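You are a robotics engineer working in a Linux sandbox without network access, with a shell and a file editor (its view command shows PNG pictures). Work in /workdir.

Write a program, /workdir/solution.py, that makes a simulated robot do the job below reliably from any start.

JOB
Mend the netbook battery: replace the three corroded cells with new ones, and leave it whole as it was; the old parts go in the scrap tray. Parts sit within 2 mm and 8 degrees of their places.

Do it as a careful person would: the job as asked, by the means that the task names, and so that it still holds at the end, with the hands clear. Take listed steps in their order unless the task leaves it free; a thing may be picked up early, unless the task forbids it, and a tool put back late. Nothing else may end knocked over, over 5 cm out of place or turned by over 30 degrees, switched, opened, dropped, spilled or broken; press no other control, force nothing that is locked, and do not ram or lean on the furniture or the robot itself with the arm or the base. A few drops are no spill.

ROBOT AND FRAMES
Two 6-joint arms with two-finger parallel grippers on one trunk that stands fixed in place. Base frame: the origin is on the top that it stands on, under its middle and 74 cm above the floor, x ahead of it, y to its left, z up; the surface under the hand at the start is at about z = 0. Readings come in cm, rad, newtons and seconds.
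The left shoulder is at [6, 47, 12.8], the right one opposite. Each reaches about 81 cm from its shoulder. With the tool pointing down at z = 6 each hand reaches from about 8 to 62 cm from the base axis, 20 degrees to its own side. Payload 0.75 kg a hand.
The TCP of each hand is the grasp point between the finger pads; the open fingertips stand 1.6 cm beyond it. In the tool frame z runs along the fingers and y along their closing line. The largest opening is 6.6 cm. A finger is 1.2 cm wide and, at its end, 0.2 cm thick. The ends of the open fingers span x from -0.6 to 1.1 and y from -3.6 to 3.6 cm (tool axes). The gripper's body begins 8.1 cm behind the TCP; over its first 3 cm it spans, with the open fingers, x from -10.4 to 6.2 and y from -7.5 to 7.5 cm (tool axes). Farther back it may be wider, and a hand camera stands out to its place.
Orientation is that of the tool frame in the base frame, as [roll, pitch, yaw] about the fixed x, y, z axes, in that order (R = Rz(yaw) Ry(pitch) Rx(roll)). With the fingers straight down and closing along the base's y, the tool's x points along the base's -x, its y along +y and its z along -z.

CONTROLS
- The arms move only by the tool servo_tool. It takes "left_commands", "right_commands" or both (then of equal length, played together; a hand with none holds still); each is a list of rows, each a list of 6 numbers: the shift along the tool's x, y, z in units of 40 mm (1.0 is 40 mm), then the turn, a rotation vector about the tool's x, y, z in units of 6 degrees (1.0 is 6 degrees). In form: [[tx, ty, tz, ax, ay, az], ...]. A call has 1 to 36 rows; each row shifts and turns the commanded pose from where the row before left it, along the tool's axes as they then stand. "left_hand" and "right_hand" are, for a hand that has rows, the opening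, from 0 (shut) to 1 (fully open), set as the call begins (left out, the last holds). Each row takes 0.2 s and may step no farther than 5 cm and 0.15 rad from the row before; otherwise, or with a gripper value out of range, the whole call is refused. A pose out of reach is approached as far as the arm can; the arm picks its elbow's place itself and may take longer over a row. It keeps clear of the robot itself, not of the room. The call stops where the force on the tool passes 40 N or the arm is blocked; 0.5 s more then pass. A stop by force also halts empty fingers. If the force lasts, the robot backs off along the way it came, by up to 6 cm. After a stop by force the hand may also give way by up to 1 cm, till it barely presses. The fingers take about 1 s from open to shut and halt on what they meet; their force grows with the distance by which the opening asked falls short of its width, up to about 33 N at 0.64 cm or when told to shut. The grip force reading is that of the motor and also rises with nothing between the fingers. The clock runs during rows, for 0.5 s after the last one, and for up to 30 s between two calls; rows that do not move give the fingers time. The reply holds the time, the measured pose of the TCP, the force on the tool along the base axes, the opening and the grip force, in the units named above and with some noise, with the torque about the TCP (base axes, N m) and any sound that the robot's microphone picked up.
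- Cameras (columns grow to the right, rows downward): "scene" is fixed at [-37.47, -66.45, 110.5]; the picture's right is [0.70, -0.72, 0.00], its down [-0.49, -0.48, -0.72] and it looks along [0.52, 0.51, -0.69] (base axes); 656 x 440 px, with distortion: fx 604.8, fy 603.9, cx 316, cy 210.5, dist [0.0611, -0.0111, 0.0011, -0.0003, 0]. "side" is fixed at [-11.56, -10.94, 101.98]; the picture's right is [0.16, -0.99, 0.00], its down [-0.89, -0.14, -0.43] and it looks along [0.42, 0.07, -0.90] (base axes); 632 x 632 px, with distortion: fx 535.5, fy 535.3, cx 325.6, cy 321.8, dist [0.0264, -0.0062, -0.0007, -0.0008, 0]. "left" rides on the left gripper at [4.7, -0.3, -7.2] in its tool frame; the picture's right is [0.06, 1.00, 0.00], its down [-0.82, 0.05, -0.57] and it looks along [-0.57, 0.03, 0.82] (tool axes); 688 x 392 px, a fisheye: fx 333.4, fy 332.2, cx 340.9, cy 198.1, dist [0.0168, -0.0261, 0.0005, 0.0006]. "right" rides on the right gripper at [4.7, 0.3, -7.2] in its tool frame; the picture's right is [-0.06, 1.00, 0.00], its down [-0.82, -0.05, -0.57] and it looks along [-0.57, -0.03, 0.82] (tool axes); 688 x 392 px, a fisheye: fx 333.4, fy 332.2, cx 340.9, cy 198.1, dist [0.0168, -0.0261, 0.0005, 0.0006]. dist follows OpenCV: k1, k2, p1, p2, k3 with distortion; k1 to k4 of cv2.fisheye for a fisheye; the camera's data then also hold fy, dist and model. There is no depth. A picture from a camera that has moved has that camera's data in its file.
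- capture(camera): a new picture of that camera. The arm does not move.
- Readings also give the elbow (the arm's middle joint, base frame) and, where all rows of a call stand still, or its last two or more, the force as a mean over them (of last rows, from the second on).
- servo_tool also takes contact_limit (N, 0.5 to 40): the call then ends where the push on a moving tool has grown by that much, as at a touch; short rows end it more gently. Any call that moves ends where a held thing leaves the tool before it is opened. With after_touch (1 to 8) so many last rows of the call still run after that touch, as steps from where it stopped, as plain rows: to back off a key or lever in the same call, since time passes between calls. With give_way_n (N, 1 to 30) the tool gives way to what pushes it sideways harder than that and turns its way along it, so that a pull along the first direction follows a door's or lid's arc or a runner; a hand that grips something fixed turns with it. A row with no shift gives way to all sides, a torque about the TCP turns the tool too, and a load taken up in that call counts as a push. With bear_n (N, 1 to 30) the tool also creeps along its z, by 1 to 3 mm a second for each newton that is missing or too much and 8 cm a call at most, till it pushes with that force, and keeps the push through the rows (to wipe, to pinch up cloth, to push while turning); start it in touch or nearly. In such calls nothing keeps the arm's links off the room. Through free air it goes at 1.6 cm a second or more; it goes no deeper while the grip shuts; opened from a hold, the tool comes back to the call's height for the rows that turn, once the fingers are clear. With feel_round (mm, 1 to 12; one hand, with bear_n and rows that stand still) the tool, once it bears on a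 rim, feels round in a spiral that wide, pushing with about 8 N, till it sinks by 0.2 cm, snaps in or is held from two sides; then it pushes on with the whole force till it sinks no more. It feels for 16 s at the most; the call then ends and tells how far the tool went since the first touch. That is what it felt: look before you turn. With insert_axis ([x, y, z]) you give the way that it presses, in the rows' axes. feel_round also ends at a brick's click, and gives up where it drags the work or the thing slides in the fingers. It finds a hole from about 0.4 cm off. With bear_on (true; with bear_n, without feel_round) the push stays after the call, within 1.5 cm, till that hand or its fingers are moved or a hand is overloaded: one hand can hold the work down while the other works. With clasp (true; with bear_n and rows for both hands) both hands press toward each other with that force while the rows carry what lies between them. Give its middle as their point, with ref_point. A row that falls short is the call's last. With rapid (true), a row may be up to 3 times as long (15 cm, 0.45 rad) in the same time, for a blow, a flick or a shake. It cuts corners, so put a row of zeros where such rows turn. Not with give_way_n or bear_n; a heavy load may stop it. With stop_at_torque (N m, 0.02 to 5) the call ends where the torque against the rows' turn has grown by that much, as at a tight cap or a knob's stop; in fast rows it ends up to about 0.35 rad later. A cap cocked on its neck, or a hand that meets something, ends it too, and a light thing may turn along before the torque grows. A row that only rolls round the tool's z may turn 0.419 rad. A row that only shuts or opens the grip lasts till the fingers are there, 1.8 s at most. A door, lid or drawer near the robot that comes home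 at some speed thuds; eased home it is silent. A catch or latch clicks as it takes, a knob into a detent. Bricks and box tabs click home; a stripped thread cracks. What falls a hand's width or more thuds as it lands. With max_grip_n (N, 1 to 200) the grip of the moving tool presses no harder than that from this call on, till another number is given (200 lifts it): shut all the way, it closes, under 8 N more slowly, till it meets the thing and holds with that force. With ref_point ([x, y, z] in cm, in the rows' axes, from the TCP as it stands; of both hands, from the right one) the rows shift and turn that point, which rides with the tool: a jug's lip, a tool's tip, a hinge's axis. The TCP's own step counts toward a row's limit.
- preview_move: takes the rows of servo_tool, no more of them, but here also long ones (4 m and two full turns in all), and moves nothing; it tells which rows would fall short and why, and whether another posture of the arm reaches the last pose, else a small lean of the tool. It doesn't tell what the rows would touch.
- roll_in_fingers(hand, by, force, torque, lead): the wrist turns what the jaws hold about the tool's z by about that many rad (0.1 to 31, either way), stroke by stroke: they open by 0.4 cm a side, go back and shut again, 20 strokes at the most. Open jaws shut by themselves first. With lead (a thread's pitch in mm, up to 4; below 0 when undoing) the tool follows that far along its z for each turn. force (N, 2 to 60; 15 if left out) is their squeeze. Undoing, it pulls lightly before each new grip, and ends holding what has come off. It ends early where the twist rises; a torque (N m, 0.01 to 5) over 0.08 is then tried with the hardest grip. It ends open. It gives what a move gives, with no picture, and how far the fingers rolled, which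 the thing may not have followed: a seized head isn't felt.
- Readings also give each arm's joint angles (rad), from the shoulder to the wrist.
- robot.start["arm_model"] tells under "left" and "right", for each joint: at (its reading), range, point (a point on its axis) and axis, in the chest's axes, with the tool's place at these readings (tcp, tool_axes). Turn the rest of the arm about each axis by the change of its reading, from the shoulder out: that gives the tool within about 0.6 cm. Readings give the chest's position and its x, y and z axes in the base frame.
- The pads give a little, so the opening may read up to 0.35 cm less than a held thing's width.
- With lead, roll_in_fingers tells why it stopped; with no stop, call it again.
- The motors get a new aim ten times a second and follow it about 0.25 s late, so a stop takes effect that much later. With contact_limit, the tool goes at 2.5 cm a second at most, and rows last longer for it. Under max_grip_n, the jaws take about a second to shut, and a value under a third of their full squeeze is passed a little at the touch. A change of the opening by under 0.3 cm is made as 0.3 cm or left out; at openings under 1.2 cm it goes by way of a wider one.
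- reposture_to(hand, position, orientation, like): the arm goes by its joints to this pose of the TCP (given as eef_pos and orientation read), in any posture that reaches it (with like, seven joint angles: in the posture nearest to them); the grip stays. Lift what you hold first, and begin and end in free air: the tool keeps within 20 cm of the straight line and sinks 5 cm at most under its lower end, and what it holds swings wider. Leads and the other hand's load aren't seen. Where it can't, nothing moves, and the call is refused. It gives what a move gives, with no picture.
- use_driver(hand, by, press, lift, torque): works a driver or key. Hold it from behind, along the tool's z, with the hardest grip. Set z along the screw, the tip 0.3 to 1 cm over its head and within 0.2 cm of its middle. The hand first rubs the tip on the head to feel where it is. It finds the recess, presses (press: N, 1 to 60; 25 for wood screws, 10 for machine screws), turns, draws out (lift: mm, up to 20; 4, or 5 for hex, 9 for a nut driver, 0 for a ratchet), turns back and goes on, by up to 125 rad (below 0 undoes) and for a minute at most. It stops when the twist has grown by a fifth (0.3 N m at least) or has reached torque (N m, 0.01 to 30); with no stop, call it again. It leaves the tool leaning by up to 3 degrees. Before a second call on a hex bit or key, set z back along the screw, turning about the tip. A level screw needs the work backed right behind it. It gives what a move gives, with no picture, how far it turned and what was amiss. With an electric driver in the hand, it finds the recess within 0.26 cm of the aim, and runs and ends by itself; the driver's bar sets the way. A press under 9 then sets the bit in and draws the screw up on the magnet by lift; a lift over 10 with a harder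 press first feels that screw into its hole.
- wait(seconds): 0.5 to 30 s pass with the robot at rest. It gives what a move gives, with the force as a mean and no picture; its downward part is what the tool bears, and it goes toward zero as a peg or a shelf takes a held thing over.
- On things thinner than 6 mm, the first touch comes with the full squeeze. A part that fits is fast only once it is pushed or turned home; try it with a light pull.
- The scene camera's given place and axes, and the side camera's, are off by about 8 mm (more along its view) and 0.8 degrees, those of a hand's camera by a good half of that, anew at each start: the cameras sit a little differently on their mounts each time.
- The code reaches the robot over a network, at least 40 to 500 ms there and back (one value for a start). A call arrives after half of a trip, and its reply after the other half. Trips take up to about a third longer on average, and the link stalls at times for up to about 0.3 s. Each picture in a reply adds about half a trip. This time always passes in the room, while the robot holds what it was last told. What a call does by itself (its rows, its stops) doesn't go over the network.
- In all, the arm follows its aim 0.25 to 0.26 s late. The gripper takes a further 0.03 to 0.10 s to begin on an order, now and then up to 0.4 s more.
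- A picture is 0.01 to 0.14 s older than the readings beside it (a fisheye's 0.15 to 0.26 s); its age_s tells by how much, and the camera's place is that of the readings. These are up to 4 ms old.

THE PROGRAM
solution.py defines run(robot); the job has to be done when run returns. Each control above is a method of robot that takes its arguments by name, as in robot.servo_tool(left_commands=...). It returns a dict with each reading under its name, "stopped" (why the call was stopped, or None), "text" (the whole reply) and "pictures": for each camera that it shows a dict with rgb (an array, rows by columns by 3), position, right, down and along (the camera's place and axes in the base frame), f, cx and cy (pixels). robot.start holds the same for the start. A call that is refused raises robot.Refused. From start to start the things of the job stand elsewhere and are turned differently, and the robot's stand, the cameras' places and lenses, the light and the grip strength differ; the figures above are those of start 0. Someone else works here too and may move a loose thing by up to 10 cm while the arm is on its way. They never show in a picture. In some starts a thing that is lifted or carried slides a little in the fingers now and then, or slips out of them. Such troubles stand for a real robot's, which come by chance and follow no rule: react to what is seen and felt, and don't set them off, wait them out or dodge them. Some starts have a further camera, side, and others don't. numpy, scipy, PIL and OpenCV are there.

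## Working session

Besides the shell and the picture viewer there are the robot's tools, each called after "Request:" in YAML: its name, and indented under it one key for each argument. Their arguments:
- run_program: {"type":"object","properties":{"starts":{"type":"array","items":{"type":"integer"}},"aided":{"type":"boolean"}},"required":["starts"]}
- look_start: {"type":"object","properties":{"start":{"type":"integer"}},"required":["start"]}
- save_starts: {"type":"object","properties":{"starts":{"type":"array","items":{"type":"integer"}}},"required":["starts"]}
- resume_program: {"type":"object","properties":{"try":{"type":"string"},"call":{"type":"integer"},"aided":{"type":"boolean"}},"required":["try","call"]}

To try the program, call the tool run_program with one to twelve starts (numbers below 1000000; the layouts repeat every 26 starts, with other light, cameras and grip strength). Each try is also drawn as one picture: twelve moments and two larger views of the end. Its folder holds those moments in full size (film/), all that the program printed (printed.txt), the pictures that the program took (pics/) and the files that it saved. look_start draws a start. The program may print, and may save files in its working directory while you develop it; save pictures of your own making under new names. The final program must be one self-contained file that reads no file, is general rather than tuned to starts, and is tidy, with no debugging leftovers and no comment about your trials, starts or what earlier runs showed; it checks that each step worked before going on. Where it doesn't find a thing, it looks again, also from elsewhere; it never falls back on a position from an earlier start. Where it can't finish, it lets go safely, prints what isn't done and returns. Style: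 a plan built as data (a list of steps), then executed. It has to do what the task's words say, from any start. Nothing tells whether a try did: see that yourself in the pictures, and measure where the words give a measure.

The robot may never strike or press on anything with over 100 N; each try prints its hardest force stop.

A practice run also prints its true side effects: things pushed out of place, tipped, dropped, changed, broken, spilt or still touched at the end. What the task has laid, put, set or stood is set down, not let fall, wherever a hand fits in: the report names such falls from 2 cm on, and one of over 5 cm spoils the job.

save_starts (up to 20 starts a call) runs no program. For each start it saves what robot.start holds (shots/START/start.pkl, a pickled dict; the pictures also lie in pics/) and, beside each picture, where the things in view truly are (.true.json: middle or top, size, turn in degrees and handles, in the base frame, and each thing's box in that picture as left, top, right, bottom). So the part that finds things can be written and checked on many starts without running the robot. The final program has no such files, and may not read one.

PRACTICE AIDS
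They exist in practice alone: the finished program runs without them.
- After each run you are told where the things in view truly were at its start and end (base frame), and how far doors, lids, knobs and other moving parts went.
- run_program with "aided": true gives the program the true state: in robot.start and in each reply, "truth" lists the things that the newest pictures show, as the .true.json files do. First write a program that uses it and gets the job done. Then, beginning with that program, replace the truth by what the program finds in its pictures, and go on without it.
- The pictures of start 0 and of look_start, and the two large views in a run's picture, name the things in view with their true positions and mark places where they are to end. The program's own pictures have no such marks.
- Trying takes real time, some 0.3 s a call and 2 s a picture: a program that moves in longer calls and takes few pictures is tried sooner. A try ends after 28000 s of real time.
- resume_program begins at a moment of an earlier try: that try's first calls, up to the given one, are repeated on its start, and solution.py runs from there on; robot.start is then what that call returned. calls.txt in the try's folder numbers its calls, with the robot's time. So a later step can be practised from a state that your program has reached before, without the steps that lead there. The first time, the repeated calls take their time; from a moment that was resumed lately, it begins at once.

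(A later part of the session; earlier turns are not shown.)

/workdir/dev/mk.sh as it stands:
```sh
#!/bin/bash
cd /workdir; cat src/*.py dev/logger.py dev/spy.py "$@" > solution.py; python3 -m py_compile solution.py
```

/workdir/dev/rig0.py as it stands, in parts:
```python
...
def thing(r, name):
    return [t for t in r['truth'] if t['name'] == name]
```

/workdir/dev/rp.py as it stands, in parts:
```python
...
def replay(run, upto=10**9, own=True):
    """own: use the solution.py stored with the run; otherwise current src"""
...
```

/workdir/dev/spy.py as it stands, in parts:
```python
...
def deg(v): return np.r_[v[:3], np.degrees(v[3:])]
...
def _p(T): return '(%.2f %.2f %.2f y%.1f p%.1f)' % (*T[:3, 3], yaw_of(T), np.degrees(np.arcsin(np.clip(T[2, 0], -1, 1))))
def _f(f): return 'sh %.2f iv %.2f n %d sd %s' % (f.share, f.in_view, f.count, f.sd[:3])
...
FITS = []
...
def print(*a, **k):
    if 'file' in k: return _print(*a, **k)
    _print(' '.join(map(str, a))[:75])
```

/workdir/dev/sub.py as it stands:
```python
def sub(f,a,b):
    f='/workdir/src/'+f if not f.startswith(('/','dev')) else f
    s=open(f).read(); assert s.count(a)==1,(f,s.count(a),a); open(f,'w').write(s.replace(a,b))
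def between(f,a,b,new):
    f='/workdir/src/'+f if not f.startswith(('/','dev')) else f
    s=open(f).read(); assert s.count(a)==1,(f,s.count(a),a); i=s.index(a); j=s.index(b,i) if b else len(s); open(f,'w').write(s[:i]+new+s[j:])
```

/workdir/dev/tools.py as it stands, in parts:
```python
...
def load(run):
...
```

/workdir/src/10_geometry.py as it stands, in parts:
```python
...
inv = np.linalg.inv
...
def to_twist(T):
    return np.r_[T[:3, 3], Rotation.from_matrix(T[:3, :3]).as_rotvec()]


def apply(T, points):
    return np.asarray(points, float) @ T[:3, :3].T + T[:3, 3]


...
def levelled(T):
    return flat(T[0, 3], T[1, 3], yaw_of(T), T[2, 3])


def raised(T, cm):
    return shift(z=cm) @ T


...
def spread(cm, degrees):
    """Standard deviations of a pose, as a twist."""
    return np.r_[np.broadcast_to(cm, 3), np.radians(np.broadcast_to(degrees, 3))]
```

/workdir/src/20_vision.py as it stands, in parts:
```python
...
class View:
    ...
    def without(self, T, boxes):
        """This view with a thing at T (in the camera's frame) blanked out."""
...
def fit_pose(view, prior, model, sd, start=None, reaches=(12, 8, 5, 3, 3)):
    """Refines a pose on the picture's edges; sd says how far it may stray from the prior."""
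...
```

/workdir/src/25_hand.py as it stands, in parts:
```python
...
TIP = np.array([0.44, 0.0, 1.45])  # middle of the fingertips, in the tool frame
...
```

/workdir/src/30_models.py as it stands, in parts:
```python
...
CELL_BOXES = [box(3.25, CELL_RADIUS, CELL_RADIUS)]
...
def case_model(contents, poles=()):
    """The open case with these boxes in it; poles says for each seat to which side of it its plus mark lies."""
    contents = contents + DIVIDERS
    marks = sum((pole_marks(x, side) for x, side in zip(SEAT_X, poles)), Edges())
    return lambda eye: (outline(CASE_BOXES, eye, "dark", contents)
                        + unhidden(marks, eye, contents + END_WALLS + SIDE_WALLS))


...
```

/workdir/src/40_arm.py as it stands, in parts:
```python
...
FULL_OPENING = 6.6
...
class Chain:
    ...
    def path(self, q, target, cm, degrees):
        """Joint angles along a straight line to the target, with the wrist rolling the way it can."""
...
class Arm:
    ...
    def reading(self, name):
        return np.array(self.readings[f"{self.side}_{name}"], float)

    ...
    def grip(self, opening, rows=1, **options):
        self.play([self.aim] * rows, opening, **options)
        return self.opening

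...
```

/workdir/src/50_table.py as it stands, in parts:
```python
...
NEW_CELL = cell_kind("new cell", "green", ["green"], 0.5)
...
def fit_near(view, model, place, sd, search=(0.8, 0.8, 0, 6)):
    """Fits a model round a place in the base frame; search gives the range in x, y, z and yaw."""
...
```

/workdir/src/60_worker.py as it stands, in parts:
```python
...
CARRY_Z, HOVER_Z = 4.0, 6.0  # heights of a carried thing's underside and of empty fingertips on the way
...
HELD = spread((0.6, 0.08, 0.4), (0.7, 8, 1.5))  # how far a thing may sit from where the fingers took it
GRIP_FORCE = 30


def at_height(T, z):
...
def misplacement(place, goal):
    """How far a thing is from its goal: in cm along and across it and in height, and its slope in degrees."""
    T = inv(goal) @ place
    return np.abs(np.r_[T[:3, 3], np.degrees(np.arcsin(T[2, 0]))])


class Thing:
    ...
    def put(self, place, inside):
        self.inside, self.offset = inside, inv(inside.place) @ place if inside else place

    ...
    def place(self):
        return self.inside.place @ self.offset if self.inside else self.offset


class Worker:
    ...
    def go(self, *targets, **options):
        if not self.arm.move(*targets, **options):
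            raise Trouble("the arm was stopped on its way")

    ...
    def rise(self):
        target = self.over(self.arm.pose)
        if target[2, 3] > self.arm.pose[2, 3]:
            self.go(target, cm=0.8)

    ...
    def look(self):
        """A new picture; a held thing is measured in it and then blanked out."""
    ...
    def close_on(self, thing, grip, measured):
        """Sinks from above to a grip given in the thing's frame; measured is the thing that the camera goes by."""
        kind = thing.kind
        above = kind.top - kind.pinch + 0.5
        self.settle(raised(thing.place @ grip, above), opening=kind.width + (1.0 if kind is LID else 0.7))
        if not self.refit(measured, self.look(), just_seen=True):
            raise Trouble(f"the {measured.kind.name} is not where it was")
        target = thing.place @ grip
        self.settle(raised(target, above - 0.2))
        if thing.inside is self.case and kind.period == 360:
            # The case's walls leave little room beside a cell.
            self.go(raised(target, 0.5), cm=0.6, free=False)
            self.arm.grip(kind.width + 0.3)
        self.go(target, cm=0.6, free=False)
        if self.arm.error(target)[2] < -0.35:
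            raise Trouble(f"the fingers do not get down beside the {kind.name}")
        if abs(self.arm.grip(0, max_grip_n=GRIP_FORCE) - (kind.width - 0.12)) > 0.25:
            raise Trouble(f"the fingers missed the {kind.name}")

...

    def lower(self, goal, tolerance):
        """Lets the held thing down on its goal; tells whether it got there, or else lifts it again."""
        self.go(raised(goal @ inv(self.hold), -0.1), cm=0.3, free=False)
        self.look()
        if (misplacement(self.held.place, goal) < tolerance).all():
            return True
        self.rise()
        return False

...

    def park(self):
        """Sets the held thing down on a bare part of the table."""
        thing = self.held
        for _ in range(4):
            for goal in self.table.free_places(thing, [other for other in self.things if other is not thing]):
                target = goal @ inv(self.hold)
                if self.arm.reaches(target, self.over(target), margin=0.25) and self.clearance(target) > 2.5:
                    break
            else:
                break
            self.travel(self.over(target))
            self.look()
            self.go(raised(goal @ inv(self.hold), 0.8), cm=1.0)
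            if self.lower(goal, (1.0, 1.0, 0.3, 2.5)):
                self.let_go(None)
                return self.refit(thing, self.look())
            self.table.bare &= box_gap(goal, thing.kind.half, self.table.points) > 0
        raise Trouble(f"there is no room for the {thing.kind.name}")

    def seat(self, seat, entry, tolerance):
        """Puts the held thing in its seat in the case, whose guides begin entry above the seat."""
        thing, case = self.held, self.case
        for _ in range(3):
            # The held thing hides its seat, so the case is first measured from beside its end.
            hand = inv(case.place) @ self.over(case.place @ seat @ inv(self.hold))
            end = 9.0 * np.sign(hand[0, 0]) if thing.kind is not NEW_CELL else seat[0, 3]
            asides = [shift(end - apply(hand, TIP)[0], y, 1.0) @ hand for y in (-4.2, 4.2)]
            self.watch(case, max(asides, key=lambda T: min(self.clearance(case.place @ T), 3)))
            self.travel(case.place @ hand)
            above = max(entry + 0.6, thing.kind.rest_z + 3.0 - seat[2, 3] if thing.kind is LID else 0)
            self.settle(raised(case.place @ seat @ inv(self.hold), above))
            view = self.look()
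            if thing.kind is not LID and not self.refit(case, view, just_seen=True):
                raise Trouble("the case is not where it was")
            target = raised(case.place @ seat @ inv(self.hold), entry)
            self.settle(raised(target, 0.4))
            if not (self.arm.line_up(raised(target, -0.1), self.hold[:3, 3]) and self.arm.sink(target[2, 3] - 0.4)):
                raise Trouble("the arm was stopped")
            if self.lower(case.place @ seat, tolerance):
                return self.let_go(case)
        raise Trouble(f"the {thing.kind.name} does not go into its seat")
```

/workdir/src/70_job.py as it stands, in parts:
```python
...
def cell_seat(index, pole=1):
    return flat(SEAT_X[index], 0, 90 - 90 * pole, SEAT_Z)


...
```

```bash
cd /workdir; cat src/70_job.py; cat dev/spy.py dev/logger.py dev/n.sh dev/s.sh
```

```text
# ---------------------------------------------------------------- the job

HELPER_REST = grasp((28, -34, 22))
# Viewpoints in the battery's frame, whose x points towards the right arm.
CALIBRATION = [grasp((6, 0, 14), 180, 20), grasp((0, -4, 14), 90, 5), grasp((-8, 0, 7)), grasp((9, 0, 6), 180)]
END_VIEW = grasp((9.5, 0, 9), 180)
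EAR = np.array([11.95, 0.0, 0.85])
EAR_PRESSES = [grasp(EAR, yaw, lean, spin) for lean in (44, 39) for yaw in (0, 8, -8, 16, -16, -24) for spin in (90, -90)]
HELPER_VIEWS = [grasp((12, 0, 14), -35, 45, -35), grasp((12, 0, 13), 8, 48, -45), grasp((13, 0, 12), 0, 50, 55)]
PULL_GRIP = grasp((10.0, 0, LID.pinch), 180, 20)
FINGERS_OUTSIDE = np.array([(x, side * y, z) for x, y, z in ((-0.1, 1.4, 1.45), (1.0, 1.4, 1.45), (-0.3, 1.7, 0.4),
                                                             (1.2, 1.7, 0.4), (-0.5, 2.0, -0.6), (1.5, 2.0, -0.6),
                                                             (0.4, 2.4, -2), (0.4, 5.6, -4.3), (-10.4, 2.5, -8))
                            for side in (-1, 1)])


def cell_seat(index, pole=1):
    return flat(SEAT_X[index], 0, 90 - 90 * pole, SEAT_Z)


class Job(Worker):
    """The steps of the repair. Each may be begun anew after trouble, and checks its result."""

    # ------------------------------------------------------------ getting ready

    def clear_helper(self):
        helper = self.helper
        if apply(helper.pose, TIP)[2] < 8:
            helper.move(raised(helper.pose, 1.5), cm=0.4, rest=0, free=False)
            helper.move(helper.pose @ shift(z=-8), rest=0)
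        if apart(helper.pose, HELPER_REST) > 3 and not helper.move(at_height(helper.pose, 18), HELPER_REST):
            raise Trouble("the right hand does not get out of the way")

    def calibrate(self, arm, views, place, known):
        """Finds an arm's errors from its pictures of the battery; returns the battery's place."""
        pairs = [(view, face(fit, place)) for view in views for fit in sightings(view, PACK, rough=True)[:1]]
        before = arm.body
        for first in range(len(pairs) - 2):
            found, misfit = arm.calibrate(pairs[first:], place if known else flat(*pairs[-1][1].place[:2, 3],
                                          yaw_of(pairs[-1][1].place)), known)
            if misfit < 2.0:
                return found
        arm.body = before
        raise Trouble("the pictures of the battery do not agree")

    def survey(self):
        """Maps the table, calibrates the left arm on the battery, and finds the tray and the new cells."""
        arm = self.arm
        self.clear_helper()
        views = []
        for target in SWEEP:
            self.go(target, opening=FULL_OPENING)
            views.append(self.look())
        arm.fit_camera(views)
        self.table = Table(views)
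        fits = [fit for view in views for fit in sightings(view, PACK, rough=True)]
        if not fits:
            raise Trouble("the battery is not to be found")
        best = face(max(fits, key=lambda fit: fit.count), flat(0, 0, -90)).place
        self.case = Thing(PACK, flat(*best[:2, 3], yaw_of(best)))
        close = []
        for viewpoint in CALIBRATION:
            self.travel(self.case.place @ viewpoint)
            close.append(self.look())
        self.case.put(self.calibrate(arm, views + close, self.case.place, False), None)
        for view in views:
            arm.place(view)
        self.table = Table(views)
        self.lid, self.board = (Thing(kind, self.case.place @ seat, self.case)
                                for kind, seat in ((LID, LID_SEAT), (BOARD, BOARD_SEAT)))
        self.old = [Thing(OLD_CELL, self.case.place @ cell_seat(i), self.case) for i in range(3)]
        self.things = [self.case, self.lid, self.board] + self.old
        self.tray, = self.collect(TRAY, 1, views)
        self.new = self.collect(NEW_CELL, 3, views)

    def collect(self, kind, count, views):
        """So many things of a kind, from these pictures or else from new ones."""
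        found = []
        for fit in sorted((fit for view in views for fit in sightings(view, kind)),
                          key=lambda fit: -fit.share * fit.in_view / (0.1 + fit.sd[:2].max())):
            if len(found) < count and all(apart(fit.place, thing.place) > 1.6 for thing in found):
                found.append(Thing(kind, levelled(fit.place)))
        self.things += found
        while len(found) < count:
            found.append(Thing(kind, raised(self.case.place, kind.rest_z)))
            self.find(found[-1])
            self.things.append(found[-1])
        return found

    # ------------------------------------------------------------ opening

    def hold_case_down(self):
        """Calibrates the right arm on the battery, then presses its shut fingers on the case's ear."""
        helper, case = self.helper, self.case

        def merit(target):
            room = min(helper.body.room(helper.body.solve(raised(case.place @ target, z))) for z in (0, 6))
            return 12 * min(room, 0.25) + min(self.clearance(case.place @ target), 2.0)

        press = max(EAR_PRESSES, key=merit)
        views = []
        for viewpoint in HELPER_VIEWS + [raised(press, 6)]:
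            if helper.reaches(case.place @ viewpoint):
                if not helper.move(case.place @ viewpoint, opening=FULL_OPENING):
                    raise Trouble("the right hand does not get to the battery")
                views.append(helper.look())
        if not views:
            raise Trouble("the battery is out of the right hand's reach")
        helper.fit_camera(views)
        press = self.calibrate(helper, views, case.place, True) @ press
        if not (helper.move(raised(press, 4), opening=0) and helper.settle(raised(press, 0.5))
                and helper.move(raised(press, 0.05), cm=0.2, free=False) and helper.push(-14 * Z, 4)):
            raise Trouble("the right hand does not get to the case's ear")
        if abs(helper.error(press)[2]) > 0.45:
            raise Trouble("the right fingers missed the case's ear")

    def pull_lid(self):
        """Pulls harder and harder till the lid pops, and holds the case down to match."""
        arm, helper = self.arm, self.helper
        arm.heard, start = "", arm.pose
        for _ in range(10):
            if not arm.push(3.5 * Z):
                break
            if "pop" in arm.heard + helper.heard:
                return
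            if -helper.reading("contact_force")[2] > -28:
                helper.push(-3 * Z)
        self.go(start, cm=0.3, free=False)
        raise Trouble("the lid does not come off")

    def take_lid_off(self):
        case, lid = self.case, self.lid
        if lid.inside is not case:
            return
        self.watch(case, END_VIEW)
        self.travel(case.place @ grasp((-10, 0, 8), 180, 10))
        self.hold_case_down()
        self.watch(case, at_height(PULL_GRIP, 6.5), opening=FULL_OPENING)
        self.close_on(lid, PULL_GRIP, case)
        start = self.arm.pose
        self.pull_lid()
        case.kind = CASE
        lid.put(self.arm.pose @ inv(start) @ lid.place, None)
        self.have(lid)
        self.go(raised(start, 1.2), self.over(start), cm=0.4, free=False)
        self.clear_helper()
        self.look()
        self.park()

    def lift_board_out(self):
        if self.board.inside is self.case:
            self.watch(self.case, END_VIEW, opening=FULL_OPENING)
            self.take(self.board, lambda: grasp((0, 0, BOARD.pinch), 180))
            self.park()

    # ------------------------------------------------------------ the cells

    def tray_place(self):
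        """Where the held cell can be set down lowest in the tray, with the tool's pose for that."""
        tray = self.tray
        others = [cell.offset for cell in self.old if cell.inside is tray]
        points = np.r_[apply(inv(self.hold), FINGERS_OUTSIDE), corners([box(3.25, 0.9, 0)]), [(0, 0, -CELL_RADIUS)]]
        x, y = np.meshgrid(np.arange(-3.5, 3.6, 0.25), np.arange(-4.5, 4.6, 0.25))
        centres = np.stack([x.ravel(), y.ravel(), np.full(x.size, 0.4 + CELL_RADIUS)], 1)
        options = []
        for yaw in range(0, 360, 30):
            for roll in (0, -15, 15, -30, 30, -45, 45):
                R = turn(Z, yaw) @ turn(X, roll)
                P = centres[:, None] + points @ R.T
                ground = np.where((np.abs(P[..., :2]) < (4.5, 5.5)).all(-1), 0.4, 2.6)
                for other in others:
                    ground = np.maximum(ground, 2.2 * (box_gap(other, OLD_CELL.half, P) < 0.25))
                lift = np.maximum((ground - P[..., 2]).max(1), 0)
                cost = 10 * lift + 0.02 * abs(roll) + (yaw % 90 > 0) + 0.3 * (yaw % 180 > 0)
                cost += 0.1 * np.abs(centres @ R[:, 0]) - 0.1 * np.abs(centres @ turn(Z, yaw)[:, 1])
                options += [(cost[i], tray.place @ pose(R, centres[i] + lift[i] * Z)) for i in np.argsort(cost)[:300:6]]
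        for _, goal in sorted(options, key=lambda option: option[0]):
            target = goal @ inv(self.hold)
            if (norm(apply(target, (0, 0, -20)) - self.arm.body.shoulder) < 59
                    and self.arm.reaches(target, self.over(target)) and self.clearance(target) > 0.5):
                return goal
        raise Trouble("the scrap tray is out of reach")

    def scrap(self, index):
        cell, tray = self.old[index], self.tray
        if cell.inside is tray:
            return
        self.watch(tray, inv(tray.place) @ self.lookout(tray.place, 6), opening=FULL_OPENING)
        if cell.inside is self.case:
            self.watch(self.case, END_VIEW)
        self.take(cell, lambda: self.cell_grip(cell, None, (20, 0)))
        for _ in range(2):
            self.travel(raised(self.over(self.tray_place() @ inv(self.hold)), 0.5))
            if not self.refit(tray, self.look(), just_seen=True):
                raise Trouble("the scrap tray is not where it was")
            goal = self.tray_place()
            self.travel(self.over(goal @ inv(self.hold)))
            self.settle(raised(goal @ inv(self.hold), 2.2), within=0.25)
            if self.lower(goal, (1.0, 1.0, 0.6, 12)):
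                self.let_go(tray)
                return
        raise Trouble("the corroded cell does not get down into the tray")

    def read_poles(self):
        """Reads from the marks on the case's floor which way round each cell belongs."""
        poles = []
        for x in SEAT_X:
            self.watch(self.case, grasp((x + 2, 0, 7), 180), opening=FULL_OPENING)
            view = self.look()
            marks = [apply(inv(view.T) @ self.case.place, patch(0.2, 0.1) @ np.eye(3)[:2] + (x + side * MARK_X, 0, FLOOR_Z))
                     for side in (1, -1)]
            red = [np.mean(view.sample(view.project(mark)) @ (1, -1, 0)) for mark in marks]
            if max(red) < 25 or min(red) > max(red) / 2:
                raise Trouble("the pole marks cannot be read")
            poles.append(1 if red[0] > red[1] else -1)
        self.poles = poles

    def cell_grip(self, cell, seat, leans):
        """The grip on a cell that leaves the hand the most room, there and at its seat."""
        options = []
        for yaw in (0, 180):
            for rank, lean in enumerate(leans):
                for side_lean in (0,) if cell.inside else (0, -15, 15):
                    grip = grasp((0, 0, cell.kind.pinch), yaw, lean)
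                    targets = [cell.place @ pose(turn(X, side_lean)) @ grip]
                    targets += [] if seat is None else [self.case.place @ seat @ grip]
                    if self.arm.reaches(*targets, *map(self.over, targets), margin=0.15):
                        cost = 0.5 * rank + 0.06 * abs(side_lean) - 2 * min(self.clearance(*targets), 2.5)
                        options.append((cost + 0.3 * targets[-1][1, 0], inv(cell.place) @ targets[0]))
        if not options:
            raise Trouble(f"a {cell.kind.name} is out of reach")
        return min(options, key=lambda option: option[0])[1]

    def check_seated(self, thing, seat, tolerance):
        """Looks whether a thing that was let go lies in its seat."""
        self.arm.grip(FULL_OPENING)
        view = self.look()
        fit = fit_near(view, thing.kind.model, self.case.place @ seat, spread(0.5, (1, 6, 4)), (0.8, 0.5, 0.7, 4))
        if sound(fit) and self.refit(self.case, view, just_seen=True):
            if (misplacement(fit.place, self.case.place @ seat) < tolerance).all():
                return thing.put(self.case.place @ seat, self.case)
        thing.put(levelled(fit.place) if sound(fit) else thing.place, None)
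        raise Trouble(f"the {thing.kind.name} does not lie in its seat")

    def fit_cell(self, index):
        seat, tolerance = cell_seat(index, self.poles[index]), (0.4, 0.3, 0.3, 4)
        goal = self.case.place @ seat
        cell = min((cell for cell in self.new if cell.inside is None), key=lambda cell: apart(cell.place, goal))
        self.watch(self.case, END_VIEW, opening=FULL_OPENING)
        self.take(cell, lambda: self.cell_grip(cell, seat, (0, 20, -15)))
        self.seat(seat, 2.5, tolerance)
        self.check_seated(cell, seat, tolerance)

    # ------------------------------------------------------------ closing

    def long_grip(self, thing, seat, x):
        """A grip on the board or the lid, x from its middle towards the camera."""
        options = []
        for end in (1, -1):
            for lean in (0, 20):
                grip = grasp((end * x, 0, thing.kind.pinch), 90 + 90 * end, lean)
                targets = [thing.place @ grip, self.case.place @ seat @ grip]
                if self.arm.reaches(*targets, *map(self.over, targets), margin=0.15):
                    options.append((0.02 * lean - end - 2 * min(self.clearance(*targets), 2.5), grip))
        if not options:
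            raise Trouble(f"the {thing.kind.name} is out of reach")
        return min(options, key=lambda option: option[0])[1]

    def put_board_back(self):
        tolerance = (0.3, 0.25, 0.25, 2)
        self.watch(self.case, END_VIEW, opening=FULL_OPENING)
        self.take(self.board, lambda: self.long_grip(self.board, BOARD_SEAT, 0.0))
        self.seat(BOARD_SEAT, 0.7, tolerance)
        self.check_seated(self.board, BOARD_SEAT, tolerance)

    def put_lid_on(self):
        self.watch(self.case, END_VIEW, opening=FULL_OPENING)
        self.take(self.lid, lambda: self.long_grip(self.lid, LID_SEAT, 3.0))
        self.seat(LID_SEAT, 0.9, (0.3, 0.25, 0.5, 2))
        self.case.kind = PACK

    def press_lid(self):
        arm, case = self.arm, self.case
        self.watch(case, END_VIEW, opening=FULL_OPENING)
        for x in (0.0, 7.0, -7.0):
            top = case.place @ grasp((x, 0, 3.45), 180)
            self.travel(raised(top, 1.5), opening=0)
            self.settle(raised(top, 0.6))
            arm.heard = ""
            self.go(top, cm=0.2, free=False)
            for _ in range(9):
                if not arm.push(-4 * Z) or "click" in arm.heard:
                    break
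            self.go(raised(top, 1.0), cm=0.3, free=False)
            if "click" in arm.heard:
                return
        raise Trouble("the lid does not click")

    def withdraw(self):
        self.rise()
        self.travel(SWEEP[0], opening=FULL_OPENING)

    # ------------------------------------------------------------ after trouble

    def recover(self):
        """Gets both hands empty and clear of the parts."""
        arm = self.arm
        if self.held and arm.opening < self.held.kind.width - 0.5:
            self.held.put(flat(*(arm.pose @ self.hold)[:2, 3], yaw_of(arm.pose @ self.hold), self.held.kind.rest_z), None)
            self.held = None
        if self.held is None and apply(arm.pose, TIP)[2] < HOVER_Z - 1:
            arm.grip(min(arm.opening + 0.6, FULL_OPENING), rows=3)
        self.rise()
        self.clear_helper()
        if self.held:
            self.park()


PLAN = [
    ("look over the table", Job.survey),
    ("take the lid off", Job.take_lid_off),
    ("lift the board out", Job.lift_board_out),
    *[(f"put corroded cell {i + 1} in the scrap tray", Job.scrap, i) for i in range(3)],
    ("read the pole marks", Job.read_poles),
    *[(f"lay new cell {i + 1} in, red end to plus", Job.fit_cell, i) for i in range(3)],
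    ("put the board back", Job.put_board_back),
    ("put the lid on", Job.put_lid_on),
    ("press the lid till it clicks", Job.press_lid),
    ("take the hands away", Job.withdraw),
]
ATTEMPTS = 3


def attempt(job, title, action, *arguments):
    """Does one step, anew after trouble; tells whether it worked."""
    for _ in range(ATTEMPTS):
        try:
            action(job, *arguments)
            return True
        except Trouble as trouble:
            print(f"{title}: {trouble}")
            job.recover()
    return False


def run(robot):
    job = Job(robot)
    for done, step in enumerate(PLAN):
        if not attempt(job, *step):
            print("Not done:", "; ".join(title for title, *_ in PLAN[done:]))
            return
    print("The battery is mended.")
import pickle, traceback, time
np.set_printoptions(precision=2, suppress=True, linewidth=200)
def deg(v): return np.r_[v[:3], np.degrees(v[3:])]
_notes = None; _rob = None; _job = None
def note(*a):
    print(f'[{_rob.n}]', *a, file=_notes); _notes.flush()
def _p(T): return '(%.2f %.2f %.2f y%.1f p%.1f)' % (*T[:3, 3], yaw_of(T), np.degrees(np.arcsin(np.clip(T[2, 0], -1, 1))))
def _f(f): return 'sh %.2f iv %.2f n %d sd %s' % (f.share, f.in_view, f.count, f.sd[:3])
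def _wrap(cls, name, after):
    old = getattr(cls, name)
    def new(self, *a, **k):
        r = old(self, *a, **k); after(self, r, *a, **k); return r
    setattr(cls, name, new)
FITS = []
_fit_pose = fit_pose
def fit_pose(view, prior, model, sd, start=None, **k):
    f = _fit_pose(view, prior, model, sd, start, **k); f.prior = prior; FITS.append((_rob.n if _rob else -1, view, model, f)); return f
def _last():
    f = FITS[-1][3]; return _f(f) + ' d ' + str(deg(to_twist(inv(f.prior) @ f.T)))
_wrap(Worker, 'refit', lambda s, r, thing, *a, **k: note('  refit', thing.kind.name, 'OK' if r else 'FAIL', _p(thing.place), _last()))
_look = Worker.look
def look(s):
    n = len(FITS)
    try: return _look(s)
    finally:
        if s.held and len(FITS) > n: note('  hold', s.held.kind.name, 'w %.2f' % s.arm.opening, _last())
Worker.look = look
_wrap(Arm, 'settle', lambda s, r, target, *a, **k: note('   settle', s.side[0], 'z %.2f' % apply(target, TIP)[2], deg(s.error(target))[[0, 1, 2, 5]]))
_wrap(Arm, 'push', lambda s, r, force, *a: note('   push', s.side[0], force[2], 'tip', apply(s.pose, TIP), s.reading('contact_force'), s.heard, r))
_wrap(Arm, 'grip', lambda s, r, *a, **k: note('   grip', a, r))
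_wrap(Arm, 'calibrate', lambda s, r, pairs, *a: note('  calibrate', s.side, len(pairs), _p(r[0]), 'chi %.2f' % r[1]))
_wrap(Arm, 'fit_camera', lambda s, r, V: note('  camera', s.side, np.array([f[3].share for f in FITS[-len(V):]]), deg(to_twist(inv(s.stated_mount) @ s.mount))))
_wrap(Arm, 'play', lambda s, r, *a, **k: r or note('   STOP', s.side, s.readings['stopped'], [l for l in s.readings['text'].splitlines() if 'reach' in l]))
_wrap(Worker, 'lower', lambda s, r, goal, *a: note('  lower', r, _p(goal), misplacement(s.held.place, goal)))
_wrap(Worker, 'recognise', lambda s, r, thing, v: note('  recognise', thing.kind.name, r, _p(thing.place)))
_wrap(Job, 'check_seated', lambda s, r, thing, seat, *a: note('  seated', misplacement(FITS[-2][1].T @ FITS[-2][3].T, s.case.place @ seat), _f(FITS[-2][3])))
_wrap(Job, 'survey', lambda s, r: note('  things', [(t.kind.name, _p(t.place)) for t in [s.tray] + s.new]))
_lu = {}
def _after_lu(s, r, target, point):
    _lu['t'] = (target, point); note('   lineup', deg(s.error(target, point)))
_wrap(Arm, 'line_up', _after_lu)
_wrap(Arm, 'sink', lambda s, r, z: note('   sink dz %.2f' % (s.pose[2, 3] - z), deg(s.error(*_lu['t'])), s.reading('contact_force')))
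_attempt = attempt
def attempt(job, title, action, *a):
    global _job
    _job = job
    def act(job, *a):
        note('STEP', title, 't %.0f' % job.arm.readings['clock'])
        try: action(job, *a)
        except Trouble as t:
            note('TROUBLE', t, [f'{f.name}:{f.lineno}' for f in traceback.extract_tb(t.__traceback__)][1:]); raise
    return _attempt(job, title, act, *a)
_run = run
def run(robot, log=True):
    global _notes, _rob
    _rob = Logged(robot) if log else robot
    _notes = open('notes.txt' if log else '/tmp/notes.txt', 'w')
    _run(_rob)
_print = print
def print(*a, **k):
    if 'file' in k: return _print(*a, **k)
    _print(' '.join(map(str, a))[:75])
class Logged:
    def __init__(s, robot):
        s._r = robot; s.start = robot.start; s.Refused = robot.Refused; s.n = 0
        s._f = open('log.pkl', 'wb'); s._put('start', {}, robot.start)
    def _put(s, name, kw, r):
        r = dict(r)
        if 'pictures' in r:
            r['pictures'] = {c: {**p, 'rgb': cv2.imencode('.png', np.ascontiguousarray(p['rgb']))[1]} for c, p in r['pictures'].items()}
        pickle.dump((name, kw, r), s._f); s._f.flush()
    def __getattr__(s, name):
        def f(**kw):
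            r = getattr(s._r, name)(**kw); s.n += 1; s._put(name, kw, r); return r
        return f
#!/bin/bash
# usage: n.sh run [grep -v pattern] [from line]
cd /workdir; grep -v -E "${2:-XXXX}" runs/$1/notes.txt | tail -n +${3:-1} | sed -E 's/ +/ /g; s/\[ /[/g; s/0\././g' | cut -c1-220
#!/bin/bash
# usage: s.sh run 'from pattern' ['exclude regex'] [lines]
cd /workdir; dev/n.sh $1 "${3:-settle|push|grip}" | awk -v p="$2" '$0~p{f=1} f' | sed -E 's/ sd \[[^]]*\]//; s/ p-?\.0\)/)/' | head -${4:-150}
```

```bash
cd /workdir; dev/s.sh 021_start0 'lay new cell 1' 'XXX' 70; sed -n 205,222p runs/021_start0/calls.txt | cut -c1-250; ls runs/021_start0 runs/021_start0/film; ls runs/021_start0/pics | tail -30
```

```text
[179] STEP lay new cell 1 in, red end to plus t 285
[181] refit case OK (26.29 18.09 .00 y-88.9) sh .96 iv .90 n 266 d [-.06 -.01 -.08 -.01 -.04 -.03]
[184] refit new cell OK (17.62 2.39 .74 y-58.4) sh 1.00 iv 1.00 n 104 d [.05 .04 -.14 . -.03 .12]
[187] settle l z 2.14 [-.12 -.09 .24 -.69]
[188] refit new cell OK (17.59 2.42 .76 y-58.5) sh .99 iv 1.00 n 103 d [-.04 -.01 .02 . -.02 -.11]
[189] settle l z 1.96 [-.01 .04 -.08 -.58]
[191] grip (0,) 1.68
[193] hold new cell w 1.68 sh .97 iv .73 n 75 d [. -.01 .09 -. -2.71 .54]
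[196] hold new cell w 1.68 sh .94 iv .73 n 74 d [-. . . -. .25 -.04]
[196] refit case OK (26.37 18.06 -.03 y-89.0) sh .96 iv .26 n 81 d [.03 .07 -.03 -. .04 -.13]
[198] settle l z 3.70 [-.05 -.07 .11 -.16]
[199] hold new cell w 1.68 sh .90 iv .73 n 70 d [-. -. .06 -. -.93 -.08]
[199] refit case OK (26.30 18.07 .05 y-88.9) sh 1.00 iv .25 n 74 d [-.02 -.07 .08 -.01 . .1 ]
[200] settle l z 3.52 [-.1 .08 -.01 -.25]
[209] lineup [-.02 .04 -.31 -.66 1.07 -.19]
[210] sink dz -.04 [.05 -.01 .37 -1.32 .76 -.2 ] [-1.7 2.2 2.9]
[212] hold new cell w 1.68 sh .79 iv .72 n 60 d [-.06 .02 .27 -. 2.5 -.58]
[212] lower True (26.43 11.17 1.23 y-88.9) [.18 .15 .26 2.19]
[213] grip (2.35,) 2.14
[215] grip (6.6,) 2.15
[216] TROUBLE the new cell does not lie in its seat ['fit_cell:1493', 'new:1618', 'check_seated:1484']
[216] STEP lay new cell 1 in, red end to plus t 359
[218] refit case FAIL (26.30 18.07 .05 y-88.9) sh .05 iv .91 n 26 d [-.61 1.37 .01 -.01 -.01 1.9 ]
[220] recognise case False (26.30 18.07 .05 y-88.9)
[222] recognise case False (26.30 18.07 .05 y-88.9)
[224] recognise case False (26.30 18.07 .05 y-88.9)
[226] recognise case False (26.30 18.07 .05 y-88.9)
[228] recognise case False (26.30 18.07 .05 y-88.9)
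[230] recognise case False (26.30 18.07 .05 y-88.9)
[232] recognise case False (26.30 18.07 .05 y-88.9)
[234] recognise case False (26.30 18.07 .05 y-88.9)
[236] recognise case False (26.30 18.07 .05 y-88.9)
[238] recognise case False (26.30 18.07 .05 y-88.9)
[238] TROUBLE the case is not to be found ['fit_cell:1490', 'watch:1133', 'find:1123']
[238] STEP lay new cell 1 in, red end to plus t 393
[240] refit case FAIL (26.30 18.07 .05 y-88.9) sh .00 iv .92 n 5 d [.01 -.88 .01 . -.01 -4.79]
[242] recognise case False (26.30 18.07 .05 y-88.9)
[244] recognise case False (26.30 18.07 .05 y-88.9)
[246] recognise case False (26.30 18.07 .05 y-88.9)
[248] recognise case False (26.30 18.07 .05 y-88.9)
[250] recognise case False (26.30 18.07 .05 y-88.9)
[252] recognise case False (26.30 18.07 .05 y-88.9)
[254] recognise case False (26.30 18.07 .05 y-88.9)
[256] recognise case False (26.30 18.07 .05 y-88.9)
[258] recognise case False (26.30 18.07 .05 y-88.9)
[260] recognise case False (26.30 18.07 .05 y-88.9)
[260] TROUBLE the case is not to be found ['fit_cell:1490', 'watch:1133', 'find:1123']
205 337.8 s servo_tool
206 339.4 s servo_tool
207 340.9 s servo_tool
208 342.5 s servo_tool
209 344.1 s servo_tool
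210 345.9 s servo_tool
211 348.7 s servo_tool
212 348.9 s capture
213 350.7 s servo_tool
214 353.3 s servo_tool
215 359.1 s servo_tool
216 359.3 s capture
217 361.3 s servo_tool
218 361.5 s capture
219 363.7 s servo_tool
220 364.0 s capture
221 367.0 s servo_tool
222 367.3 s capture
runs/021_start0:
calls.txt
film
film.png
log.pkl
notes.txt
pics
printed.txt
solution.py

runs/021_start0/film:
00_0s.png
01_25s.png
02_46s.png
03_79s.png
04_103s.png
05_132s.png
06_157s.png
07_196s.png
08_243s.png
09_304s.png
10_359s.png
11_430s.png
270_left.json
270_left.png
272_left.json
272_left.png
274_left.json
274_left.png
276_left.json
276_left.png
278_left.json
278_left.png
280_left.json
280_left.png
283_left.json
283_left.png
285_left.json
285_left.png
287_left.json
287_left.png
289_left.json
289_left.png
291_left.json
291_left.png
293_left.json
293_left.png
295_left.json
295_left.png
298_left.json
298_left.png
300_left.json
300_left.png
```

```bash
cd /workdir; ls runs/021_start0/pics | grep png | tr '\n' ' ' | cut -c1-1500; python3 - <<'E'
import pickle
f=open('runs/021_start0/log.pkl','rb');L=[]
while True:
    try:L.append(pickle.load(f))
    except EOFError:break
for i in range(209,218):
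    n,kw,r=L[i]
    print(i,n,{k:(v if not isinstance(v,list) else len(v)) for k,v in kw.items()}, r.get('left_eef_pos'), r.get('left_opening'), r.get('left_grip_force'), r.get('left_contact_force'), r.get('stopped'))
print(L[213][2]['text'])
E
```

```text
000_left.png 000_right.png 000_scene.png 000_side.png 004_left.png 006_left.png 009_left.png 011_left.png 013_left.png 016_left.png 018_left.png 021_left.png 023_left.png 026_left.png 029_left.png 032_left.png 036_right.png 040_right.png 043_right.png 045_right.png 055_left.png 059_left.png 079_left.png 081_left.png 085_left.png 088_left.png 091_left.png 093_left.png 095_left.png 102_left.png 105_left.png 108_left.png 112_left.png 114_left.png 116_left.png 119_left.png 123_left.png 132_left.png 134_left.png 141_left.png 146_left.png 148_left.png 150_left.png 155_left.png 164_left.png 166_left.png 172_left.png 176_left.png 179_left.png 181_left.png 184_left.png 192_left.png 194_left.png 200_left.png 204_left.png 205_left.png 207_left.png 208_left.png 210_left.png 211_left.png 214_left.png 217_left.png 222_left.png 227_left.png 231_left.png 234_left.png 248_left.png 253_left.png 255_left.png 257_left.png 259_left.png 261_left.png 263_left.png 265_left.png 268_left.png 270_left.png 272_left.png 274_left.png 276_left.png 278_left.png 280_left.png 283_left.png 285_left.png 287_left.png 289_left.png 291_left.png 293_left.png 295_left.png 298_left.png 300_left.png 
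209 servo_tool {'left_commands': 4} [25.73, 11.85, 4.91] 1.68 33.3 [-2.9, 4.0, 1.1] None
210 servo_tool {'left_commands': 5} [25.67, 11.89, 4.25] 1.68 33.1 [-1.7, 2.2, 2.9] None
211 servo_tool {'left_commands': 10} [25.76, 11.74, 2.16] 1.68 33.3 [1.4, -1.2, 7.7] None
212 capture {'camera': 'left'} None None None None None
213 servo_tool {'left_commands': 3, 'left_hand': 0.3560606060606061} [25.77, 11.76, 2.11] 2.14 0.1 [0.0, -0.3, 7.9] None
214 servo_tool {'left_commands': 9} [25.49, 11.63, 7.34] 2.14 0.0 [0.3, -0.7, -9.5] None
215 servo_tool {'left_commands': 1, 'left_hand': 1.0} [25.54, 11.49, 7.62] 2.15 0.0 [0.7, -1.5, -5.7] None
216 capture {'camera': 'left'} None None None None None
217 servo_tool {'left_commands': 5, 'left_hand': 1.0} [25.44, 8.71, 10.65] 2.15 0.0 [-5.5, 11.1, -2.9] None
clock: 350.7
left_eef_pos: [25.77, 11.76, 2.11]
left_orientation: [3.126, -0.332, -1.51]
left_contact_force: [0.0, -0.3, 7.9]
left_mean force: [0.09, -0.28, 7.87]
left_wrist_torque: [0.15, 0.15, -0.17]
left_opening: 2.14
left_grip_force: 0.1
left_joint angles: [0.97, 0.218, 0.0, 2.073, 0.328, 0.595, 2.351]
left_elbow: [12.9, 36.89, 40.8]
right_eef_pos: [26.86, -34.99, 23.68]
right_orientation: [-3.136, -0.015, -3.061]
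right_contact_force: [0.1, 0.3, 0.1]
right_mean force: [-0.05, -0.18, -0.11]
right_wrist_torque: [0.01, 0.0, -0.01]
right_opening: 0.0
right_grip_force: 22.9
right_joint angles: [0.52, -0.38, 0.0, 1.923, 0.003, 1.614, 0.44]
right_elbow: [1.2, -49.79, 42.89]
left joints allow a turn about the tool's z of: [5.411, -0.698]
chest position: [-0.01, 0.0, 12.81]
chest axes: [[1.0, 0.0, 0.0001], [0.0, 1.0, 0.0], [-0.0001, 0.0, 1.0]]
```

```bash
cd /workdir; cat dev/rp.py; cat dev/lib.py | head -60; python3 dev/rp.py 021_start0 199,212,216 1 0,0,688,392 2
```

```text
"""Offline replay of a logged run with the current src: from rp import *; replay('015_start0'); show([...])"""
import sys, glob, os; sys.path.insert(0,'/workdir/dev')
from tools import load
from lib import draw as _d, grid, save
import lib
class End(Exception): pass
class Fake:
    class Refused(Exception): pass
    def __init__(s, L, upto): s.L=L; s.n=0; s.start=L[0][2]; s.upto=upto
    def __getattr__(s, name):
        def f(**kw):
            if s.n+1>=len(s.L) or s.n>=s.upto: raise End('log ends')
            n,k,r=s.L[s.n+1]
            if n!=name: raise End(f'diverged at {s.n+1}: {name} vs {n}')
            s.n+=1; return r
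        return f
def replay(run, upto=10**9, own=True):
    """own: use the solution.py stored with the run; otherwise current src"""
    G={}; L=load('/workdir/runs/'+run)
    src=open(f'/workdir/runs/{run}/solution.py').read() if own else ''.join(open(f).read() for f in sorted(glob.glob('/workdir/src/*.py'))+['/workdir/dev/logger.py','/workdir/dev/spy.py'])
    exec(compile(src,'sol','exec'),G)
    try: G['run'](Fake(L,upto),False)
    except End as e: print(e)
    G['L']=L
    return G
def show(G, calls, name='view/a.png', s=1.0, cols=2, crop=None, last=9):
    ims=[]
    for c in calls:
        F=[f for f in G['FITS'] if f[0]==c][-last:]
        import cv2
        im=lib.draw(F[-1][1] if len(F)==1 else F[0][1],[],s,crop=None)
        for _,v,model,f in F:
            im2=lib.draw(v,[(f.T,model)],s); base=lib.draw(v,[],s); m=(im2!=base).any(-1); im[m]=im2[m]
        if crop: im=im[int(crop[1]*s):int(crop[3]*s),int(crop[0]*s):int(crop[2]*s)].copy()
        cv2.putText(im,str(c)+' '+' '.join('%.2f'%f[3].share for f in F),(4,14),0,0.5,(255,255,0),1); ims.append(im)
    save(name,grid(ims,min(cols,len(ims))))
if __name__=='__main__':
    calls=[int(a) for a in sys.argv[2].split(',')]
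    G=replay(sys.argv[1],max(calls)); s=float(sys.argv[3]) if len(sys.argv)>3 else 1.0
    crop=[int(a) for a in sys.argv[4].split(',')] if len(sys.argv)>4 else None
    show(G,calls,s=s,crop=crop,cols=int(sys.argv[5]) if len(sys.argv)>5 else 2)
import sys, glob, pickle; sys.path.insert(0,'/workdir/dev')
from tools import load, rpy
from scipy.optimize import least_squares
for _f in sorted(glob.glob('/workdir/src/*.py')): exec(compile(open(_f).read(), _f, 'exec'))
np.set_printoptions(precision=3, suppress=True, linewidth=170)
def views(run,cam='left'):
    out=[]; gain=None
    for i,(n,kw,r) in enumerate(load(run)):
        if 'left_eef_pos' in r: last=r
        if cam in r.get('pictures',{}):
            v=View(r['pictures'][cam]); v.r=last; v.truth=r.get('truth'); v.i=i; v.balance(); out.append(v)
    return out
def tool(r,side='left'): return pose(rpy(r[side+'_orientation']),r[side+'_eef_pos'])
def tt(v,name):
    for t in v.truth or []:
        if t['name']==name: return flat(t['centre'][0],t['centre'][1],t['yaw'])
def save(n,im): cv2.imwrite(n,np.clip(im,0,255).astype(np.uint8)[...,::-1])
def ortho(v,Tco,z,xr,yr,px=40):
    A,B=np.meshgrid(np.arange(xr[0],xr[1],1/px),np.arange(yr[1],yr[0],-1/px))
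    uv=v.project(apply(Tco,np.stack([A,B,A*0+z],-1))).astype(np.float32)
    return cv2.remap(v.rgb,uv[...,0],uv[...,1],cv2.INTER_CUBIC)
def draw(v,items,s=2,gamma=0.7,crop=None):
    im=(255*np.clip(v.rgb/255,0,1)**gamma).astype(np.uint8)
    im[v.hidden]=im[v.hidden]//2+np.array([0,0,60],np.uint8)
    im=cv2.resize(im,None,fx=s,fy=s,interpolation=cv2.INTER_CUBIC)
    for T,model in items:
        e=visible_edges(v,T,model)
        if not len(e): continue
        uv,n,off,ok=find_edges(v,T,e,3)
        for p,o,k in zip(uv,off,ok):
            cv2.circle(im,tuple(np.rint(((p+0.5)*s-0.5)*8).astype(int)),9,(0,255,255) if k and abs(o)<1.2 else (255,0,255),-1,cv2.LINE_AA,3)
    if crop: im=im[int(crop[1]*s):int(crop[3]*s),int(crop[0]*s):int(crop[2]*s)]
    return im
def grid(ims,cols):
    h=max(i.shape[0] for i in ims); w=max(i.shape[1] for i in ims)
    W=np.zeros((h*((len(ims)+cols-1)//cols),w*cols,3),np.uint8)
    for k,i in enumerate(ims): W[h*(k//cols):h*(k//cols)+i.shape[0],w*(k%cols):w*(k%cols)+i.shape[1]]=np.clip(i,0,255)
    return W
def deg(v): return np.r_[v[:3],np.degrees(v[3:])]
def calib(obs, make, x0, sds, iters=3, reach=3):
    """obs: list of [view, T, prior, sd]; make(x)->model. Joint refinement of shape parameters (Schur)."""
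    x=np.array(x0,float)
    for it in range(iters):
        H=np.diag(np.array(sds)**-2.0); g=-(x-np.array(x0))/np.array(sds)**2; rs=[]
        for o in obs:
            v,T,prior,sd=o[:4]
            mk=(lambda x:make(x,o[4])) if len(o)>4 else make
            f=fit_pose(v,prior,mk(x),sd,T,(reach+1,reach,reach)); o[1]=T=f.T
            e=visible_edges(v,T,mk(x))
            if len(e)<8: continue
            uv,n,off,ok=find_edges(v,T,e,reach); J=pixel_jacobian(v,T,e,uv,n); K=[]
            for i in range(len(x)):
                x2=x.copy(); x2[i]+=1e-3; e2=mk(x2)(inv(T)[:3,3])
                d=norm(e.P[:,None]-e2.P[None],axis=2)+(e.kind[:,None]!=e2.kind[None]); j=d.argmin(1)
                K.append(np.where(d.min(1)<0.005,((v.project(apply(T,e2.P[j]))-uv)*n).sum(1)/1e-3,0))
            K=np.array(K).T; w=ok/(1+(off/(reach/3))**2)**2
            A=J.T@(J*w[:,None])+np.diag(sd**-2.0); B=J.T@(K*w[:,None]); a=J.T@(w*off)-to_twist(inv(prior)@T)/sd**2
            H+=K.T@(K*w[:,None])-B.T@np.linalg.solve(A,B); g+=K.T@(w*off)-B.T@np.linalg.solve(A,a); rs.append(off[ok])
        x+=np.linalg.solve(H,g); print('x',x,'mad %.3f'%np.median(np.abs(np.concatenate(rs))))
    print('sd',np.sqrt(np.diag(inv(H))))
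lay new cell 1 in, red end to plus: the new cell does not lie in its seat
log ends
```

View /workdir/view/a.png

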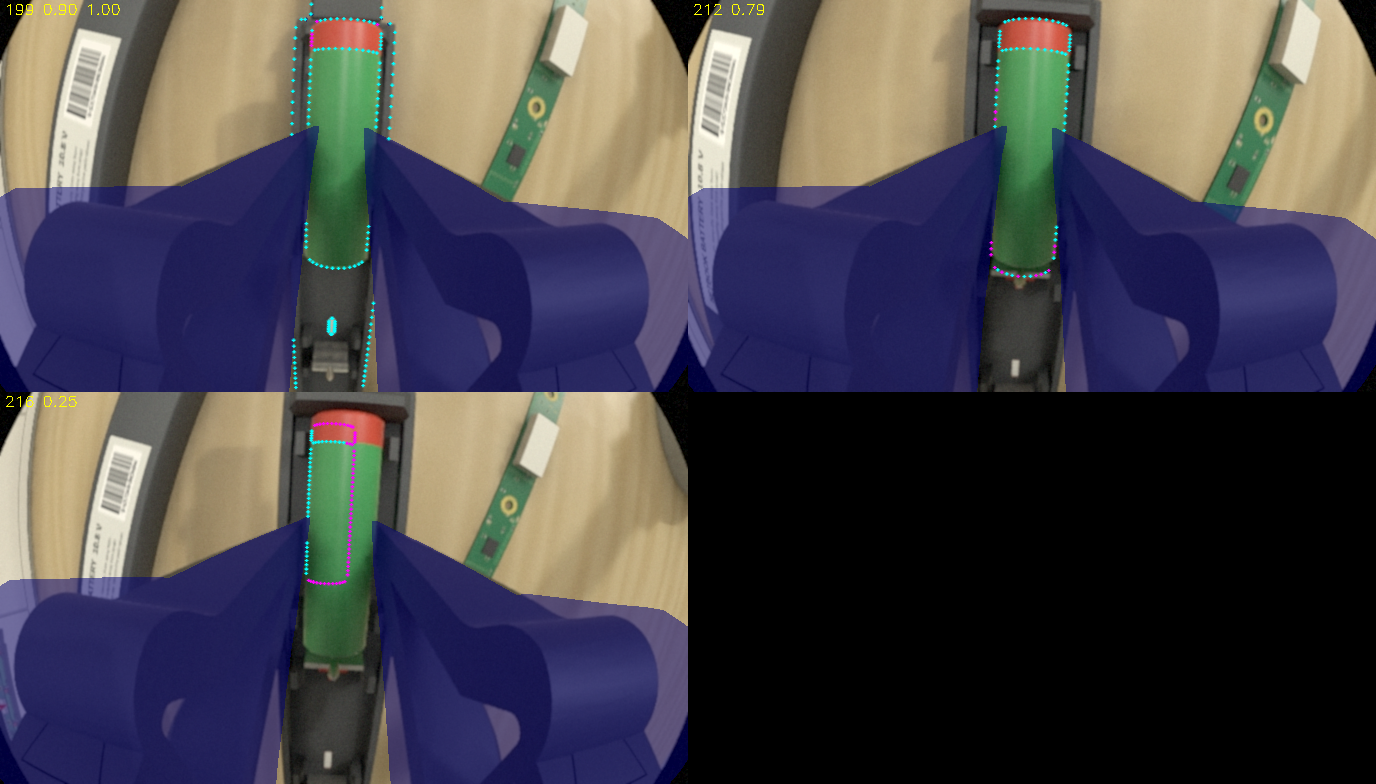

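```bash
cd /workdir; cat > dev/t.py <<'E'
from rp import *
import numpy as np
G=replay('021_start0',216); globals().update({k:v for k,v in G.items() if not k.startswith('__')})
job=_job
for c in (199,212):
    F=[f for f in FITS if f[0]==c]
    v=F[0][1]; cell=v.T@F[0][3].T
    print(c,'tip',apply(v.tool,TIP),'cell',_p(cell))
    v2=v.without(F[0][3].T,CELL_BOXES)
    f=fit_near(v2,case_model([],job.poles),job.case.place,spread((0.3,0.3,0.3),(1,2,2)),(0.3,0.4,0,2))
    print('  case',_p(f.place),_f(f),'rel',deg(to_twist(inv(f.place)@cell)))
v=[f for f in FITS if f[0]==216][0][1]
T0=inv([f for f in FITS if f[0]==212][0][1].T)
fc=fit_pose(v,T0@job.case.place,case_model([CELL_BOXES[0]+[6.9,0,1.18]],job.poles),spread(0.5,4),reaches=(16,12,8,5,3,3))
fe=fit_pose(v,T0@job.case.place@cell_seat(0),NEW_CELL.model,spread(0.5,4),reaches=(16,12,8,5,3,3))
print(_f(fc),_f(fe),deg(to_twist(inv(fc.T)@fe.T)))
E
python3 dev/t.py
```

```text
lay new cell 1 in, red end to plus: the new cell does not lie in its seat
log ends
199 tip [26.43 11.28  3.59] cell (26.41 11.19 4.19 y-88.9 p1.0)
  case (26.30 18.07 0.06 y-88.9 p0.0) sh 1.00 iv 0.25 n 74 sd [0.03 0.01 0.
212 tip [26.29 11.02  0.62] cell (26.28 10.99 1.49 y-89.1 p-2.2)
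  case (26.22 17.85 0.04 y-89.2 p0.3) sh 0.67 iv 0.19 n 46 sd [0.11 0.01 0.
sh 0.50 iv 0.30 n 57 sd [0.08 0.02 0.06] sh 0.69 iv 0.90 n 75 sd [0.01 0.01
```

```bash
cd /workdir; sed -i 's/^job=_job/job=G["_job"]; print=G["_print"]/' dev/t.py; python3 dev/t.py
```

```text
lay new cell 1 in, red end to plus: the new cell does not lie in its seat
log ends
199 tip [26.43 11.28  3.59] cell (26.41 11.19 4.19 y-88.9 p1.0)
  case (26.30 18.07 0.06 y-88.9 p0.0) sh 1.00 iv 0.25 n 74 sd [0.03 0.01 0.04] rel [ 6.88 -0.03  4.13  0.81 -0.99  0.  ]
212 tip [26.29 11.02  0.62] cell (26.28 10.99 1.49 y-89.1 p-2.2)
  case (26.22 17.85 0.04 y-89.2 p0.3) sh 0.67 iv 0.19 n 46 sd [0.11 0.01 0.08] rel [ 6.87 -0.03  1.41  0.81  2.53  0.06]
sh 0.50 iv 0.30 n 57 sd [0.08 0.02 0.06] sh 0.69 iv 0.90 n 75 sd [0.01 0.01 0.05] [ 6.83  0.02  1.26 -0.22 -0.36  0.18]
```

```bash
cd /workdir; cat > dev/e.py <<'E'
import sys; sys.path.insert(0,'/workdir/dev')
from sub import *
sub('60_worker.py','''GRIP_FORCE = 30
''','''GRIP_FORCE = 30
CELL_OPENING = 2.05  # fingers that open wider beside a cell wedge between the case's walls
''')
sub('60_worker.py','self.arm.grip(kind.width + 0.3)','self.arm.grip(CELL_OPENING)')
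sub('60_worker.py','''            # The case's walls leave little room beside a cell.
''','')
between('60_worker.py','    def lower(self','    def park(self','''    def lower(self, goal, tolerance, short=-0.1):
        """Lets the held thing down till it is that short of its goal; tells whether it got there, or else lifts it."""
        self.go(raised(goal @ inv(self.hold), short), cm=0.3, free=False)
        self.look()
        if (misplacement(self.held.place, raised(goal, max(short, 0))) < tolerance).all():
            return True
        self.rise()
        return False

    def let_go(self, inside):
        """Opens the fingers a little and lifts them off."""
        thing, self.held = self.held, None
        thing.put(levelled(self.arm.pose @ self.hold), inside)
        self.arm.grip(CELL_OPENING if thing.kind is NEW_CELL else thing.kind.width + 0.55, rows=3)
        self.rise()
        return thing

''')
sub('60_worker.py','''            if self.lower(case.place @ seat, tolerance):''','''            short = max(0.05, 0.8 - apply(seat @ inv(self.hold), TIP)[2])
            if self.lower(case.place @ seat, tolerance, short):''')
sub('70_job.py','''        if self.held is None and apply(arm.pose, TIP)[2] < HOVER_Z - 1:
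            arm.grip(min(arm.opening + 0.6, FULL_OPENING), rows=3)''','''        if self.held is None and arm.reading("grip_force") > 5:
            arm.grip(arm.opening + 0.37, rows=3)''')
E
python3 dev/e.py; dev/mk.sh
```

```text
(no output)
```

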